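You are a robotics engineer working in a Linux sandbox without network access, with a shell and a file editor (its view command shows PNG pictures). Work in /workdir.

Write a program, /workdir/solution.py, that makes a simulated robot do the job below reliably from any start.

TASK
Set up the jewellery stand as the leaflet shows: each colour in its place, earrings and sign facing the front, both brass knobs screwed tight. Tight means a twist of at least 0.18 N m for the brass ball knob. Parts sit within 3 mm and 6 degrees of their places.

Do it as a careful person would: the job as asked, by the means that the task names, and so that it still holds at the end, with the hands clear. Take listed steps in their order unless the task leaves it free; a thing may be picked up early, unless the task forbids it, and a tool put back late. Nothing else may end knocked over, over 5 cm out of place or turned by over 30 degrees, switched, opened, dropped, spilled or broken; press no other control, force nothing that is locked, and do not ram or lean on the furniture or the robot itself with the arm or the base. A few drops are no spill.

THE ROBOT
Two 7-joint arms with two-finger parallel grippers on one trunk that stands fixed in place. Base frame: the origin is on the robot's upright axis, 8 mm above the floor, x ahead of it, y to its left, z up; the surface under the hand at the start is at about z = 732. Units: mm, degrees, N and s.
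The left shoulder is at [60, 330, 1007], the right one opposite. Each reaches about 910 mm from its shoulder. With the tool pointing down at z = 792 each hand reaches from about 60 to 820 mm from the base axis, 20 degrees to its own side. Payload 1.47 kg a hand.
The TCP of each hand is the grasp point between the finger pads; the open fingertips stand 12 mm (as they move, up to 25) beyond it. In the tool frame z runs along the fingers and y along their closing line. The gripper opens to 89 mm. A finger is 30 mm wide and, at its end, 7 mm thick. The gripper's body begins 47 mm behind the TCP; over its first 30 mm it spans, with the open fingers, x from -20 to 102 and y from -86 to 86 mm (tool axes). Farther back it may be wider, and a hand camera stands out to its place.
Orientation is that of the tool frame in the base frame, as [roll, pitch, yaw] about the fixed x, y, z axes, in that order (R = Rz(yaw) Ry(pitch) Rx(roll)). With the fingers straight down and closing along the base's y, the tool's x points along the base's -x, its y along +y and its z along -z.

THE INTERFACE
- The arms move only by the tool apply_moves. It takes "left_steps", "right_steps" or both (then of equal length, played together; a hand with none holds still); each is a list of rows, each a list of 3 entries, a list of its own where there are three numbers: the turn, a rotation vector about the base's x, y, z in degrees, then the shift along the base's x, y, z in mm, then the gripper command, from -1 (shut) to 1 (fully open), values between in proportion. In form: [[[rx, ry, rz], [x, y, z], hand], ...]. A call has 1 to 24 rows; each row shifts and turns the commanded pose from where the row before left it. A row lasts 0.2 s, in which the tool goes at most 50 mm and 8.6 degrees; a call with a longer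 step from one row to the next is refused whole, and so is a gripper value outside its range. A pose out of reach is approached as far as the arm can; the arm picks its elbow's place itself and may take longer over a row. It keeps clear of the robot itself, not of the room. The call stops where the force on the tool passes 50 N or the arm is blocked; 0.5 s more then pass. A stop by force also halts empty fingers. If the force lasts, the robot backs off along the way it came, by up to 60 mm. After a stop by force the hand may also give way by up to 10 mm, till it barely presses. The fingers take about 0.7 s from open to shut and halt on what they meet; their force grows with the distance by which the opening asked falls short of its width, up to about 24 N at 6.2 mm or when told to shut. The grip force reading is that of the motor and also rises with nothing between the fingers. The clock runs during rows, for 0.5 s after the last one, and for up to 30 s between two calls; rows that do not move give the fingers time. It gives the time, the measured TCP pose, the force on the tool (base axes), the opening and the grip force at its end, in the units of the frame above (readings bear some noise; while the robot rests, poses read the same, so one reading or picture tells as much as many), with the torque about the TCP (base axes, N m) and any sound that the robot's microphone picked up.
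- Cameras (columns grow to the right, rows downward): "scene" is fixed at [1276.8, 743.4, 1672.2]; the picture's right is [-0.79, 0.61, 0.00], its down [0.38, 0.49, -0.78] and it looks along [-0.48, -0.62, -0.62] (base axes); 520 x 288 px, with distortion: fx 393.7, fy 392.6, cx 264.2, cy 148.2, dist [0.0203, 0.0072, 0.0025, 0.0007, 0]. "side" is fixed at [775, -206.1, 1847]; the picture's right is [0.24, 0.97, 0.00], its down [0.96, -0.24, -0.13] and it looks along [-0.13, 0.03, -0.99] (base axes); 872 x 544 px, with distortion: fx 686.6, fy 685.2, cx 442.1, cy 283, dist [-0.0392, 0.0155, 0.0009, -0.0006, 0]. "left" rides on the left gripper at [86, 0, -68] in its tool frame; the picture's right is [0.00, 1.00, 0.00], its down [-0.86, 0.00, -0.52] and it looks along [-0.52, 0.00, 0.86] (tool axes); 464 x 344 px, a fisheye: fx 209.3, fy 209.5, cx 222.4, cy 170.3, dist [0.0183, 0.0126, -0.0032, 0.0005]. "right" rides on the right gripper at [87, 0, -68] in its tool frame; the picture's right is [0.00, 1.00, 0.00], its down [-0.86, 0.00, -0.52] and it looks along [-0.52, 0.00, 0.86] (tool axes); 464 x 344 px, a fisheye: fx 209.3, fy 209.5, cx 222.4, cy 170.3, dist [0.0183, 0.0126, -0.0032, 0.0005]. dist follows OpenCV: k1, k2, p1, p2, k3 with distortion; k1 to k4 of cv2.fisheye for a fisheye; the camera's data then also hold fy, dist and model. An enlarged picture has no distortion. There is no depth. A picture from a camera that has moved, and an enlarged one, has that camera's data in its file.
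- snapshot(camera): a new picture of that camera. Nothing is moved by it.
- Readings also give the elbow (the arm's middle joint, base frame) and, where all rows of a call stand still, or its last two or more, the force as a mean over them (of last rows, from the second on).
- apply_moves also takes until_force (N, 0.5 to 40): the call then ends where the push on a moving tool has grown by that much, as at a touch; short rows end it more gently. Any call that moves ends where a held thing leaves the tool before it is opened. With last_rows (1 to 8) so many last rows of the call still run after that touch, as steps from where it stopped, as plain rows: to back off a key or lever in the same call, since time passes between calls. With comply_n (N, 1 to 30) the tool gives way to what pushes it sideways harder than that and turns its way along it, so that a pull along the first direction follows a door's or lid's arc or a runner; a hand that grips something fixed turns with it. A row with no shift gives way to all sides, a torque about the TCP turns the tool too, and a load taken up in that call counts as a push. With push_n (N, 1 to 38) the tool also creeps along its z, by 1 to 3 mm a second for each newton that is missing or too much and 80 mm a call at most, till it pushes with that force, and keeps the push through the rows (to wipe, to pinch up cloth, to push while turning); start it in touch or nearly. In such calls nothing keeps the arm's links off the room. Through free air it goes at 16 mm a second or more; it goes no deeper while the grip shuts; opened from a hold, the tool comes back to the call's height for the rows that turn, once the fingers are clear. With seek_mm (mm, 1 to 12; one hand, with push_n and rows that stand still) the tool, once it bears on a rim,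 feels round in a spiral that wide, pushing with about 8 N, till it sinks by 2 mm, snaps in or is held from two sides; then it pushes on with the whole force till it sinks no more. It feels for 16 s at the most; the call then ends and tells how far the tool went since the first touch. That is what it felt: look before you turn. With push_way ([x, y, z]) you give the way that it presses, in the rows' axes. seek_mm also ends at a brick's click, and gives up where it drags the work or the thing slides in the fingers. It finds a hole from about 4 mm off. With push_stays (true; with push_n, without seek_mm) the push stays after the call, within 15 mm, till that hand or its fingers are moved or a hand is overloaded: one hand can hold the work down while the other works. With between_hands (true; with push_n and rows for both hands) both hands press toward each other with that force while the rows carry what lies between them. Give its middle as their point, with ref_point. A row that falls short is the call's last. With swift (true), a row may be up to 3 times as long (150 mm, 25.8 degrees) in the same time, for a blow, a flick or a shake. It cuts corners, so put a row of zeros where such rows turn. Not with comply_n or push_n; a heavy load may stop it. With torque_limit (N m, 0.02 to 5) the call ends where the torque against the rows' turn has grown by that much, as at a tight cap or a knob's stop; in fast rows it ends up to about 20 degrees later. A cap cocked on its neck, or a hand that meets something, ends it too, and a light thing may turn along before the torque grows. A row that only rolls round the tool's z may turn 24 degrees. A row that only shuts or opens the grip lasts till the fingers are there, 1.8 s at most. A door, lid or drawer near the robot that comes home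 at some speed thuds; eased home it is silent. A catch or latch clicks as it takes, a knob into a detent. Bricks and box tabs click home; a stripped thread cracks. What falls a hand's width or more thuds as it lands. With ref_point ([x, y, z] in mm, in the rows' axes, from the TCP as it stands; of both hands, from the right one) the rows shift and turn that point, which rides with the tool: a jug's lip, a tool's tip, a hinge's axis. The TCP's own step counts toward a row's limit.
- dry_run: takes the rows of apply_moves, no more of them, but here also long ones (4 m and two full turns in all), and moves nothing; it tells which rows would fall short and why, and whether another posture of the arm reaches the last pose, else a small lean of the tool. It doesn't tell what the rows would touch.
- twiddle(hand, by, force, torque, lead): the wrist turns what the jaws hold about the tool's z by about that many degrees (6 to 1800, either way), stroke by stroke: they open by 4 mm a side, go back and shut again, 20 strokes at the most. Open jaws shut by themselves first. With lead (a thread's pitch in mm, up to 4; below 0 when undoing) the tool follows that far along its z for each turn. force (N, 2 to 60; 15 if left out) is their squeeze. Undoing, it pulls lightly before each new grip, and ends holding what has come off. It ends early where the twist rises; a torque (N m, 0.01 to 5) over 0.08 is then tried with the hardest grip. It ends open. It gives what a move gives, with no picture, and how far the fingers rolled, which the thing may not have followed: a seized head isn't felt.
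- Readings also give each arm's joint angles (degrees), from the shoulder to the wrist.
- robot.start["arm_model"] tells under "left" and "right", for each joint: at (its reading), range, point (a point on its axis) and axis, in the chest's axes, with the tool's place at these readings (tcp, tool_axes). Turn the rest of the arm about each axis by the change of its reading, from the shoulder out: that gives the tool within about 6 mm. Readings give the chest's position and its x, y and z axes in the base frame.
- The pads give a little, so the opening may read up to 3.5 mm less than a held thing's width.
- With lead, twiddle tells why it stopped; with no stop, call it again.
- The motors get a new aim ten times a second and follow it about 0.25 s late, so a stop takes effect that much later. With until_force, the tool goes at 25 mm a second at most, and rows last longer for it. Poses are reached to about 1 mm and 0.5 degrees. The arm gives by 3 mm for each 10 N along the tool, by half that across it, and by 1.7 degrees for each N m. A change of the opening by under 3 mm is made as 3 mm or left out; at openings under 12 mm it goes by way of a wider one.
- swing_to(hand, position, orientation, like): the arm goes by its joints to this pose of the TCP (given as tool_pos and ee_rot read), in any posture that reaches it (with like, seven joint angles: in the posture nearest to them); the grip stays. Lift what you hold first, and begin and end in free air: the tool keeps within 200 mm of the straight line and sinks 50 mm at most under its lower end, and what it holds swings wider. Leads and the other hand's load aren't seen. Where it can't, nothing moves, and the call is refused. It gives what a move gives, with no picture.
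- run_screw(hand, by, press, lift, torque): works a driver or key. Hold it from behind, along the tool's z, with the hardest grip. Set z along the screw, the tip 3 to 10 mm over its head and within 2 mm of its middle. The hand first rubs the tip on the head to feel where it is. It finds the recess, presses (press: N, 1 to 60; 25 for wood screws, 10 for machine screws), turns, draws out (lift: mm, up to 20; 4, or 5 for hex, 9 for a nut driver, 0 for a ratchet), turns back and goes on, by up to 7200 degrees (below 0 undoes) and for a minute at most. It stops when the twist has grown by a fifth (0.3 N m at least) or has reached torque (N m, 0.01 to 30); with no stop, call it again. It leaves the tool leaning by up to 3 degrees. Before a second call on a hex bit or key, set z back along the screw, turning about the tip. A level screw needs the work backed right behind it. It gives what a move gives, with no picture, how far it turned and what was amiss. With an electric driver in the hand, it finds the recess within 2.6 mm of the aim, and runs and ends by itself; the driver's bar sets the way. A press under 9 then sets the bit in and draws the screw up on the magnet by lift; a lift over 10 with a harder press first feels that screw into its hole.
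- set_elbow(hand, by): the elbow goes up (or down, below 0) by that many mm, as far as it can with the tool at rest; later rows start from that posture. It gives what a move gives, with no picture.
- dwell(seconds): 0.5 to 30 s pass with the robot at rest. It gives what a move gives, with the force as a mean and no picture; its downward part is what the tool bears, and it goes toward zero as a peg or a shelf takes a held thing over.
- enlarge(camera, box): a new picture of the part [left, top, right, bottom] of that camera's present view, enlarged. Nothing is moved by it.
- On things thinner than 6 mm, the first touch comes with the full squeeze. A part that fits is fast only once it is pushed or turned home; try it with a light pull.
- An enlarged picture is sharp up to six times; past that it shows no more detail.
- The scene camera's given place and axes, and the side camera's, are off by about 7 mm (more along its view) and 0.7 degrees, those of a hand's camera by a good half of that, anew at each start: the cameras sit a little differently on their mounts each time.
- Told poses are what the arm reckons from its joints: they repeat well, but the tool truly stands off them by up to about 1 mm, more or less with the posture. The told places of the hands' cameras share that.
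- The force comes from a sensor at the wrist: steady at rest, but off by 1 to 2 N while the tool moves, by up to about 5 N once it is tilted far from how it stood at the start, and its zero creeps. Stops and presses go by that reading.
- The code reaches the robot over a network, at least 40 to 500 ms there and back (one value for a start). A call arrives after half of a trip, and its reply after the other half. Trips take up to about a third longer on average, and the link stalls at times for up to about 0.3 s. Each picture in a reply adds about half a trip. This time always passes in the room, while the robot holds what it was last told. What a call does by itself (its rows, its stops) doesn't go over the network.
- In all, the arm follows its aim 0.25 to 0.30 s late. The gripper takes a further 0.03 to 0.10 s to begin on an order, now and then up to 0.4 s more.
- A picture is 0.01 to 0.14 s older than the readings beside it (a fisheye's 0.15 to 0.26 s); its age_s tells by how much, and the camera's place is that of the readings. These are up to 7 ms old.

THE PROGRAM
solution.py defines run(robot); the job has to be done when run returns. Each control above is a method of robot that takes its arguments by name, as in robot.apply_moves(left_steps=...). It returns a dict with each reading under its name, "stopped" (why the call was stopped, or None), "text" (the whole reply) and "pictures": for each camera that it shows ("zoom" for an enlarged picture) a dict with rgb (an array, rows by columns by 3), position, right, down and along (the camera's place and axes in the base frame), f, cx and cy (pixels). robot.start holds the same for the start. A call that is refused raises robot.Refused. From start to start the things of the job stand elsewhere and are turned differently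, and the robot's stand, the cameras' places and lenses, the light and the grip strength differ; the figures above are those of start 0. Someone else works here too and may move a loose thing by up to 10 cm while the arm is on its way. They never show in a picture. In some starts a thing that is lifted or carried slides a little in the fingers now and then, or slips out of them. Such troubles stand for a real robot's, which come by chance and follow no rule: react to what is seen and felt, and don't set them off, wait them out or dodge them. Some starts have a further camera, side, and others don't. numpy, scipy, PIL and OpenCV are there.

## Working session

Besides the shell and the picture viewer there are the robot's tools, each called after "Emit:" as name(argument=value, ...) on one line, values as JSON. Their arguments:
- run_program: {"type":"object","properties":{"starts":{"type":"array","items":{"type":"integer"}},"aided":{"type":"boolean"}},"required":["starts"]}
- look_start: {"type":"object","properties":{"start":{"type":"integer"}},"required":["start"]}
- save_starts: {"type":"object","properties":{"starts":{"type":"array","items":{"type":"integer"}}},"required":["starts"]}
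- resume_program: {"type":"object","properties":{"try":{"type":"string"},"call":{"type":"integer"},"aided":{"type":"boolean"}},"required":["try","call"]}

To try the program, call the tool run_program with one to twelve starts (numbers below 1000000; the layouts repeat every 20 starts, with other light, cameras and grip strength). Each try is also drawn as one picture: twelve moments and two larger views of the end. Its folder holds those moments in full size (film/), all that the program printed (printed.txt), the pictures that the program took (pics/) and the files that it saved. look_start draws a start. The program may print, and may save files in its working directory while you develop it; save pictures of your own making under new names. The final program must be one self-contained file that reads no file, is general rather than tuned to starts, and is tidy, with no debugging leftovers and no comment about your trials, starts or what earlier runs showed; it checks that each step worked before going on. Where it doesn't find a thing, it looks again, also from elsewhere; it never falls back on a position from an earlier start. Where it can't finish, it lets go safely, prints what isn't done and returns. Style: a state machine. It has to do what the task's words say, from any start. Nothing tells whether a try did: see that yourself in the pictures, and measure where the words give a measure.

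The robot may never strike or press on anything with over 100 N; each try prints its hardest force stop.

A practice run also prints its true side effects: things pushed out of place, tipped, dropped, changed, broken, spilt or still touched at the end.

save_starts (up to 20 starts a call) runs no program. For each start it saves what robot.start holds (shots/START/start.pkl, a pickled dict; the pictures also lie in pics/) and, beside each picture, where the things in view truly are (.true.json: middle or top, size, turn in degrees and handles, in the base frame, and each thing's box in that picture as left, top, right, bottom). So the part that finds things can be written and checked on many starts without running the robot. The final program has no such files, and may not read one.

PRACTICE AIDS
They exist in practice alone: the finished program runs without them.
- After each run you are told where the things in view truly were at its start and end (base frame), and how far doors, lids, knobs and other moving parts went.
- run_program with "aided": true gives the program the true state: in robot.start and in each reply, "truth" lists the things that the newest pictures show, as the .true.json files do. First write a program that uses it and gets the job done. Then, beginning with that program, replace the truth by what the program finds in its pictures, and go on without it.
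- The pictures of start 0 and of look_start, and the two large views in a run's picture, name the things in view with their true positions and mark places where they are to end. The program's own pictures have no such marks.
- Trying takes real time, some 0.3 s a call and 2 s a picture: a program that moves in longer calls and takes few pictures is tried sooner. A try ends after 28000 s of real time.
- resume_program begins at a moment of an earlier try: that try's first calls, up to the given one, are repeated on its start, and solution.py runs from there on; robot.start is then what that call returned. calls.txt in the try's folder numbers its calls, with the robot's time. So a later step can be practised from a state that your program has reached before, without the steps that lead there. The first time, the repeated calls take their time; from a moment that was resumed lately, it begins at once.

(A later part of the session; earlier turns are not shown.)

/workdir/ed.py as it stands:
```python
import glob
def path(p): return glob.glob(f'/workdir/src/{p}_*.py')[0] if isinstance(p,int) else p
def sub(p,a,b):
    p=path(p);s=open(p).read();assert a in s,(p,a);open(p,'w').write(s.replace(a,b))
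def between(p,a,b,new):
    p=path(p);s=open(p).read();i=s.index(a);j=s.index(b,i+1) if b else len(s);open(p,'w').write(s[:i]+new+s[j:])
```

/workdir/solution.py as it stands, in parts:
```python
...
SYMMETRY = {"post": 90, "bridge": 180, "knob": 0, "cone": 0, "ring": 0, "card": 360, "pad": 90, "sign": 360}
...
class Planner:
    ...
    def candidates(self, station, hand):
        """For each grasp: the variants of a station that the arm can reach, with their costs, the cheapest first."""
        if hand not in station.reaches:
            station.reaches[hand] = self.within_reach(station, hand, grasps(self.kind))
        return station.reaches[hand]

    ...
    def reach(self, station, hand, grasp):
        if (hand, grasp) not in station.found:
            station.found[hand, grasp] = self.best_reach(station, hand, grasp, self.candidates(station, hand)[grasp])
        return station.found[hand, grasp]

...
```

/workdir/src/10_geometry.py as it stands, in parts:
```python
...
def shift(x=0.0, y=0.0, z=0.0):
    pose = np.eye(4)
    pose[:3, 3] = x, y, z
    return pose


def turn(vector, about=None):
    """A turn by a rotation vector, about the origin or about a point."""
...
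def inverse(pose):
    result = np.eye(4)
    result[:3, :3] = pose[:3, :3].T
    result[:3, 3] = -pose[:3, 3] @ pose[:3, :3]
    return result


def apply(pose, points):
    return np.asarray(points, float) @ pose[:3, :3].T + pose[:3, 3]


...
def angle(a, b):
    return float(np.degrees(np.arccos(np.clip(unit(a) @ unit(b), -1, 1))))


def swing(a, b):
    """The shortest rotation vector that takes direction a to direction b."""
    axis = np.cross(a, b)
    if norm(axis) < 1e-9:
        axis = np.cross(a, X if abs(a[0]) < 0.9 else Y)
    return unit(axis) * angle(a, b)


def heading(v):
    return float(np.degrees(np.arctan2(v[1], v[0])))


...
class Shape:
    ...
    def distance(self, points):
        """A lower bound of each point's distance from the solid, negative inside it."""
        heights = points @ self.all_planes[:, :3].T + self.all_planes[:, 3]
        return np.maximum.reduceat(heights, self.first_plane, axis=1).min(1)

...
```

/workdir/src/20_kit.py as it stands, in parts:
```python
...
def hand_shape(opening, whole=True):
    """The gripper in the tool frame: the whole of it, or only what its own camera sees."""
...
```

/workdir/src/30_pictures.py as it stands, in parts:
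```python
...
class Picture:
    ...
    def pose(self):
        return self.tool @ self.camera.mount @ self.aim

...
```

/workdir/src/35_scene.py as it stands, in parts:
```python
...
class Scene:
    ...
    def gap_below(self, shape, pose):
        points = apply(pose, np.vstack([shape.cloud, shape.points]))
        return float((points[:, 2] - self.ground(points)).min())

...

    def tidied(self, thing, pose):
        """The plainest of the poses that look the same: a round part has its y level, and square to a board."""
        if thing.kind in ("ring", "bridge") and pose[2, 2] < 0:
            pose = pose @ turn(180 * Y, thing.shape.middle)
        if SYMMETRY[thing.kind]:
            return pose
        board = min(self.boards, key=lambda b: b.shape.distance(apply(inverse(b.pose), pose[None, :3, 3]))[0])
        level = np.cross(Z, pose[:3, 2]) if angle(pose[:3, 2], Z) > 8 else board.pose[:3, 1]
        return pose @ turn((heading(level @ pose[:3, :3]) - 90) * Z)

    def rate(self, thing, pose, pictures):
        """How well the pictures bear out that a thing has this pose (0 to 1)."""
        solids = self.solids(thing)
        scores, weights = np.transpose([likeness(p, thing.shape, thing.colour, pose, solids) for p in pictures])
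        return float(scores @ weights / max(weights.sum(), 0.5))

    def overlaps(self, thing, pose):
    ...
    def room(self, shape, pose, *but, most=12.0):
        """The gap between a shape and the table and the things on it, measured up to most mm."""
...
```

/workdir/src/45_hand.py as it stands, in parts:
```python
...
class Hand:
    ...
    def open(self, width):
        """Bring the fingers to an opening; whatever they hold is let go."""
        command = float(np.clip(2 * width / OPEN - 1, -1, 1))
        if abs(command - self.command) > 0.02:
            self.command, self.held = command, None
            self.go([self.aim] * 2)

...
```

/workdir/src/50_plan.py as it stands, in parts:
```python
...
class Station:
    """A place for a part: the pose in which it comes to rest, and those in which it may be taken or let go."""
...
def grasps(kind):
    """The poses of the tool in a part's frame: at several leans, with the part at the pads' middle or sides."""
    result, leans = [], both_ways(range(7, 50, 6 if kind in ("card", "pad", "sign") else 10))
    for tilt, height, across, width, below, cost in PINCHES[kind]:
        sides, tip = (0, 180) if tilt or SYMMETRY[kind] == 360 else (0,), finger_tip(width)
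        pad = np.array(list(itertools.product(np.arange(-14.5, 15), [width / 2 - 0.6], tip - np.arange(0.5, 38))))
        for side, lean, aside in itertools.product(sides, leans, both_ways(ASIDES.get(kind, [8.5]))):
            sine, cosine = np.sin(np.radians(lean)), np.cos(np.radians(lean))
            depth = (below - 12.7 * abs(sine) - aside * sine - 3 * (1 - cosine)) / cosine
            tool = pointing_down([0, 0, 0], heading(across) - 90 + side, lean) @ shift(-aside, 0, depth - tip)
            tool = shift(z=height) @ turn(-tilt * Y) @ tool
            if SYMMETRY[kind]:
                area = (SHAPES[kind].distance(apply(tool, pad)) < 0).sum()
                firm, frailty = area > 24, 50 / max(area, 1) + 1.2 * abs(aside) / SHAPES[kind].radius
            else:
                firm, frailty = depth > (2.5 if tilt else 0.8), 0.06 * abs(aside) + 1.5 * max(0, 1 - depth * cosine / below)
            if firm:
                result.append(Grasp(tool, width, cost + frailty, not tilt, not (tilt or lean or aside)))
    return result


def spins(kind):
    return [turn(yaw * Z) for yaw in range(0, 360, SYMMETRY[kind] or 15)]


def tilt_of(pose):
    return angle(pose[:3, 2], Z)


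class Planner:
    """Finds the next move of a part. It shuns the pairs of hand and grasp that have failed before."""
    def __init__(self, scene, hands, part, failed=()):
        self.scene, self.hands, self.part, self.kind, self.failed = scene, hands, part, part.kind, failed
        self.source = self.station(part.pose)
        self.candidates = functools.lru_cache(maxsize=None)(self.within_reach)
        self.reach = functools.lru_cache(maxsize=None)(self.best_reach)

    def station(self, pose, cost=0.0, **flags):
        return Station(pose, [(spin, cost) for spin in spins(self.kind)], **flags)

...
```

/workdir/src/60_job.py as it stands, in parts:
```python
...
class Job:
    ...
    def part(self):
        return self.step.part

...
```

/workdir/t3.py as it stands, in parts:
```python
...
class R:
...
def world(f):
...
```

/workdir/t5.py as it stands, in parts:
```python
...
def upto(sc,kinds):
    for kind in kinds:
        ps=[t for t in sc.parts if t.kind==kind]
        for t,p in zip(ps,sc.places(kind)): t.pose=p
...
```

View /workdir/v/a.png

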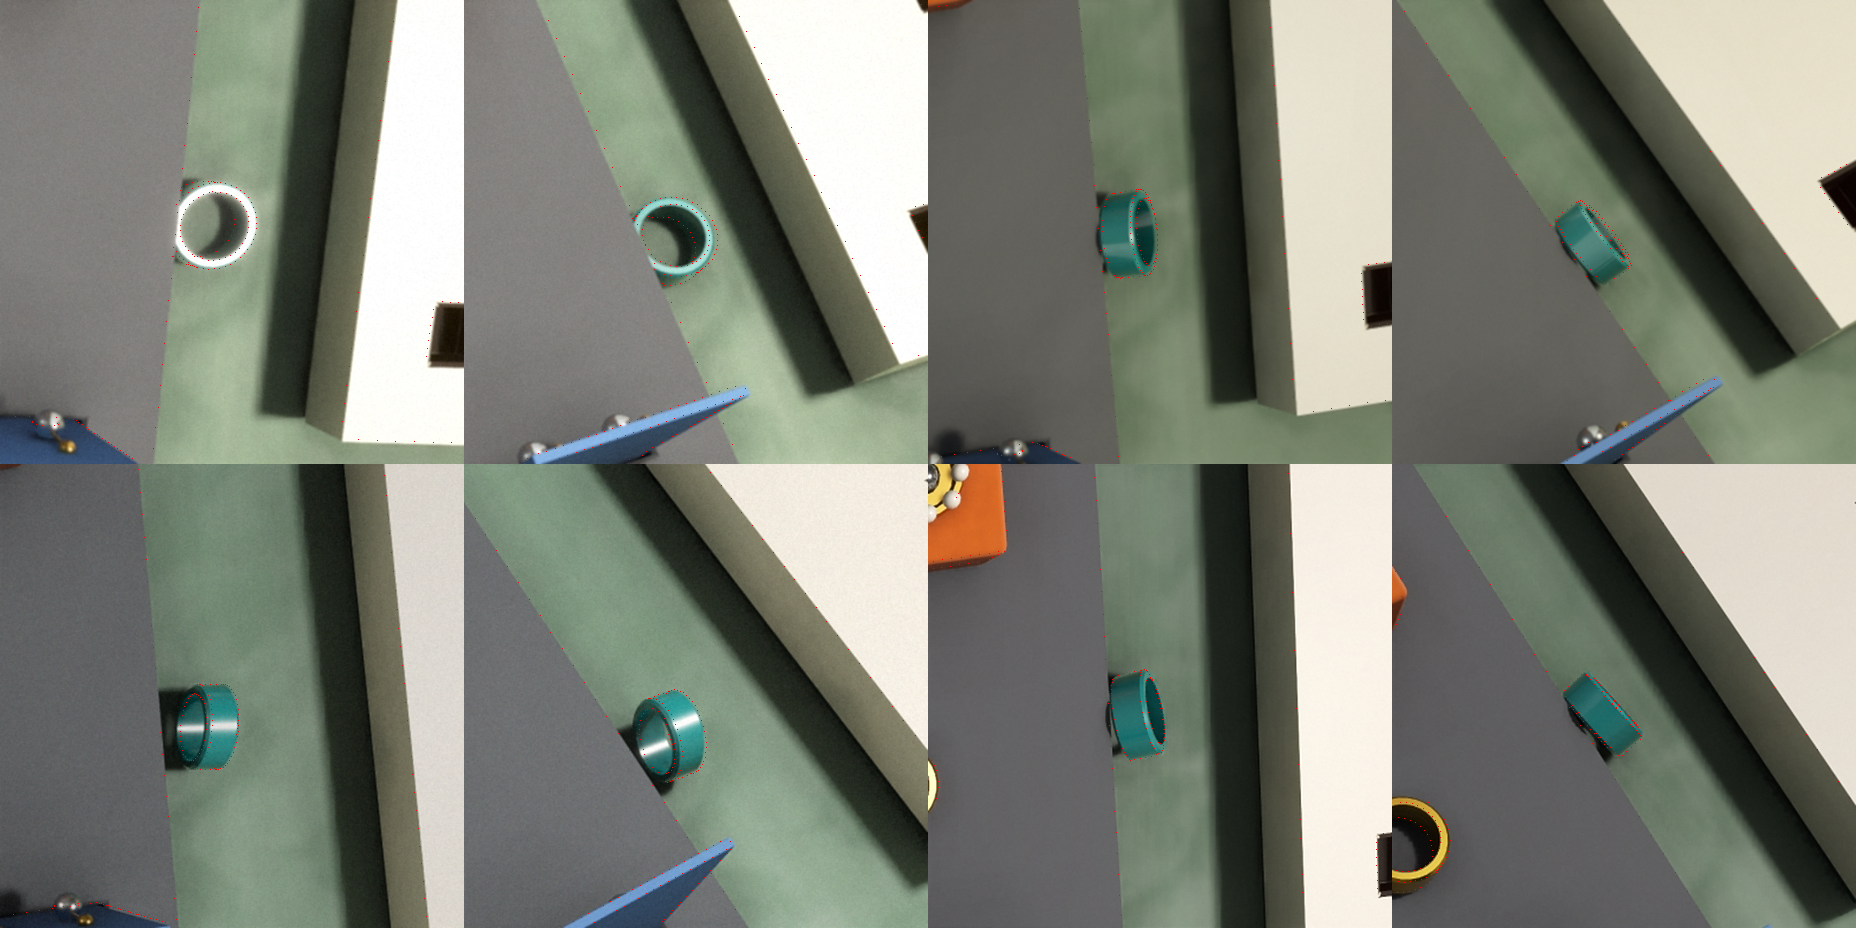

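```bash
cd /workdir && cat > m3.py <<'E'
from t5 import *
import t2
for n in (20,26,21,48,52):
  for built in (0,1):
    for step,asd in ((15,[8.5]),(5,[4,8,11])):
      t2.spins=lambda kind:[turn(y*Z) for y in range(0,360,step)];ASIDES['ring']=asd;grasps.cache_clear()
      sc,hands=world(f'data/{n}.pkl');t=[t for t in sc.parts if t.colour=='teal'][0]
      if built: upto(sc,['post','bridge','knob','cone'])
      P=Planner(sc,hands,t);h=hands[0];t0=time.time();R=[]
      for g in P.candidates(P.source,h,None):
        r=P.reach(P.source,h,g)
        if r:
            T=t.pose@r.variant@g.pose;R.append((round(r.cost+g.cost,1),round(angle(T[:3,2],-Z)),r.opening,[round(float(sc.room(hand_shape(r.opening),shift(z=z)@T,t)),1) for z in(0,6,25)]))
      print(n,built,step,len(R),[tuple(map(float,r[:3]))+(r[3],) for r in sorted(R)[:2]],'%.0fs'%(time.time()-t0))
E
python3 m3.py
```

```text
20 0 15 0 [] 0s
20 0 5 2 [(4.1, 6.0, 39.0, [1.1, 1.6, 4.3]), (4.5, 6.0, 39.0, [1.1, 1.6, 4.3])] 1s
20 1 15 0 [] 0s
20 1 5 0 [] 1s
26 0 15 9 [(2.4, 12.0, 39.0, [3.6, 4.8, 9.7]), (2.9, 22.0, 39.0, [1.6, 3.7, 9.2])] 0s
26 0 5 25 [(1.8, 4.0, 39.0, [5.8, 5.9, 9.5]), (2.3, 4.0, 39.0, [4.9, 5.0, 8.7])] 2s
26 1 15 0 [] 0s
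26 1 5 10 [(3.0, 9.0, 39.0, [1.5, 4.3, 8.5]), (3.1, 18.0, 39.0, [2.8, 4.8, 12.0])] 2s
21 0 15 12 [(2.6, 1.0, 39.0, [4.0, 4.1, 12.0]), (2.8, 1.0, 39.0, [4.0, 4.1, 12.0])] 0s
21 0 5 35 [(2.1, 1.0, 39.0, [5.9, 6.0, 12.0]), (2.3, 5.0, 39.0, [3.6, 6.2, 12.0])] 2s
21 1 15 3 [(3.0, 8.0, 39.0, [3.3, 3.9, 12.0]), (3.5, 18.0, 39.0, [1.9, 3.6, 11.9])] 0s
21 1 5 19 [(2.3, 9.0, 39.0, [3.6, 6.4, 12.0]), (2.4, 10.0, 39.0, [1.4, 6.6, 12.0])] 1s
48 0 15 4 [(4.1, 13.0, 39.0, [1.4, 2.3, 10.4]), (4.2, 13.0, 39.0, [1.4, 2.3, 10.4])] 0s
48 0 5 14 [(2.3, 11.0, 39.0, [3.1, 4.8, 8.2]), (2.6, 11.0, 39.0, [3.1, 4.8, 8.2])] 1s
48 1 15 2 [(4.1, 13.0, 39.0, [1.4, 2.3, 10.4]), (4.2, 13.0, 39.0, [1.4, 2.3, 10.4])] 0s
48 1 5 10 [(2.7, 13.0, 39.0, [1.2, 4.8, 8.3]), (2.9, 13.0, 39.0, [1.2, 4.8, 8.3])] 1s
52 0 15 8 [(1.0, 0.0, 39.0, [2.4, 6.1, 11.4]), (1.1, 0.0, 39.0, [2.4, 6.1, 11.4])] 0s
52 0 5 22 [(1.0, 0.0, 39.0, [2.4, 5.6, 11.4]), (1.1, 0.0, 39.0, [2.4, 8.4, 11.6])] 2s
52 1 15 6 [(1.0, 0.0, 39.0, [2.4, 6.1, 11.4]), (1.1, 0.0, 39.0, [2.4, 6.1, 11.4])] 0s
52 1 5 16 [(1.0, 0.0, 39.0, [2.4, 5.6, 11.4]), (1.1, 0.0, 39.0, [2.4, 8.4, 11.6])] 2s
```

```bash
cd /workdir && cat > e4.py <<'E'
from ed import *
between(35,'    def tidied','    def rate','''    def tidied(self, thing, pose):
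        """The plainest of the poses that look the same: flat on the ground if nearly so, a round part's y level."""
        shape = thing.shape
        if thing.kind in ("ring", "bridge") and pose[2, 2] < 0:
            pose = pose @ turn(180 * Y, shape.middle)
        if tilt_of(pose) < 60 / shape.radius and thing.kind in ("knob", "ring", "pad"):
            pose = turn(swing(pose[:3, 2], Z), apply(pose, shape.middle)) @ pose
        if abs(self.gap_below(shape, pose)) < 2.4:
            pose = shift(z=-self.gap_below(shape, pose)) @ pose
        if SYMMETRY[thing.kind]:
            return pose
        board = min(self.boards, key=lambda b: b.shape.distance(apply(inverse(b.pose), pose[None, :3, 3]))[0])
        level = np.cross(Z, pose[:3, 2]) if tilt_of(pose) > 8 else board.pose[:3, 1]
        return pose @ turn((heading(level @ pose[:3, :3]) - 90) * Z)

''')
sub(50,'''def tilt_of(pose):
    return angle(pose[:3, 2], Z)


''','')
sub(10,'def swing(a, b)','''def tilt_of(pose):
    return angle(pose[:3, 2], Z)


def swing(a, b)''')
sub(50,'''def spins(kind):
    return [turn(yaw * Z) for yaw in range(0, 360, SYMMETRY[kind] or 15)]


''','')
sub(50,'''    def station(self, pose, cost=0.0, **flags):
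        return Station(pose, [(spin, cost) for spin in spins(self.kind)], **flags)''','''    def station(self, pose, cost=0.0, step=15, **flags):
        return Station(pose, [(turn(yaw * Z), cost) for yaw in range(0, 360, SYMMETRY[self.kind] or step)], **flags)''')
sub(50,'self.source = self.station(part.pose)','self.source = self.station(part.pose, step=6)')
sub(50,'ASIDES.get(kind, [8.5])','ASIDES.get(kind, (5, 9.5))')
s=open('m3.py').read().replace("for step,asd in ((15,[8.5]),(5,[4,8,11])):","for step in (6,):").replace("t2.spins=lambda kind:[turn(y*Z) for y in range(0,360,step)];ASIDES['ring']=asd;grasps.cache_clear()","")
open('m3.py','w').write(s)
E
python3 e4.py; python3 m3.py
```

```text
20 0 6 14 [(0.9, 0.0, 39.0, [2.3, 6.0, 6.3]), (1.2, 7.0, 39.0, [2.3, 6.2, 7.5])] 2s
20 1 6 2 [(2.6, 17.0, 39.0, [2.1, 3.8, 10.8]), (3.7, 7.0, 39.0, [1.0, 1.2, 5.5])] 1s
26 0 6 11 [(2.2, 12.0, 39.0, [3.5, 4.9, 8.6]), (2.3, 5.0, 39.0, [4.4, 5.2, 10.5])] 1s
26 1 6 5 [(3.5, 9.0, 39.0, [2.2, 3.4, 8.8]), (3.7, 19.0, 39.0, [1.6, 3.6, 12.0])] 1s
21 0 6 32 [(2.3, 6.0, 39.0, [3.9, 5.1, 12.0]), (2.5, 6.0, 39.0, [3.9, 5.1, 12.0])] 2s
21 1 6 20 [(2.5, 6.0, 39.0, [1.0, 5.1, 10.9]), (2.5, 10.0, 39.0, [3.9, 5.4, 12.0])] 1s
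48 0 6 10 [(2.8, 12.0, 39.0, [4.4, 4.3, 9.3]), (3.1, 12.0, 39.0, [4.4, 4.3, 9.3])] 1s
48 1 6 8 [(3.3, 15.0, 39.0, [1.2, 4.0, 9.0]), (3.4, 10.0, 39.0, [1.8, 2.9, 5.6])] 1s
52 0 6 14 [(1.0, 0.0, 39.0, [2.3, 7.1, 11.3]), (1.1, 0.0, 39.0, [2.3, 7.1, 11.3])] 1s
52 1 6 10 [(1.0, 0.0, 39.0, [2.3, 7.1, 11.3]), (1.1, 0.0, 39.0, [2.3, 7.1, 11.3])] 1s
```

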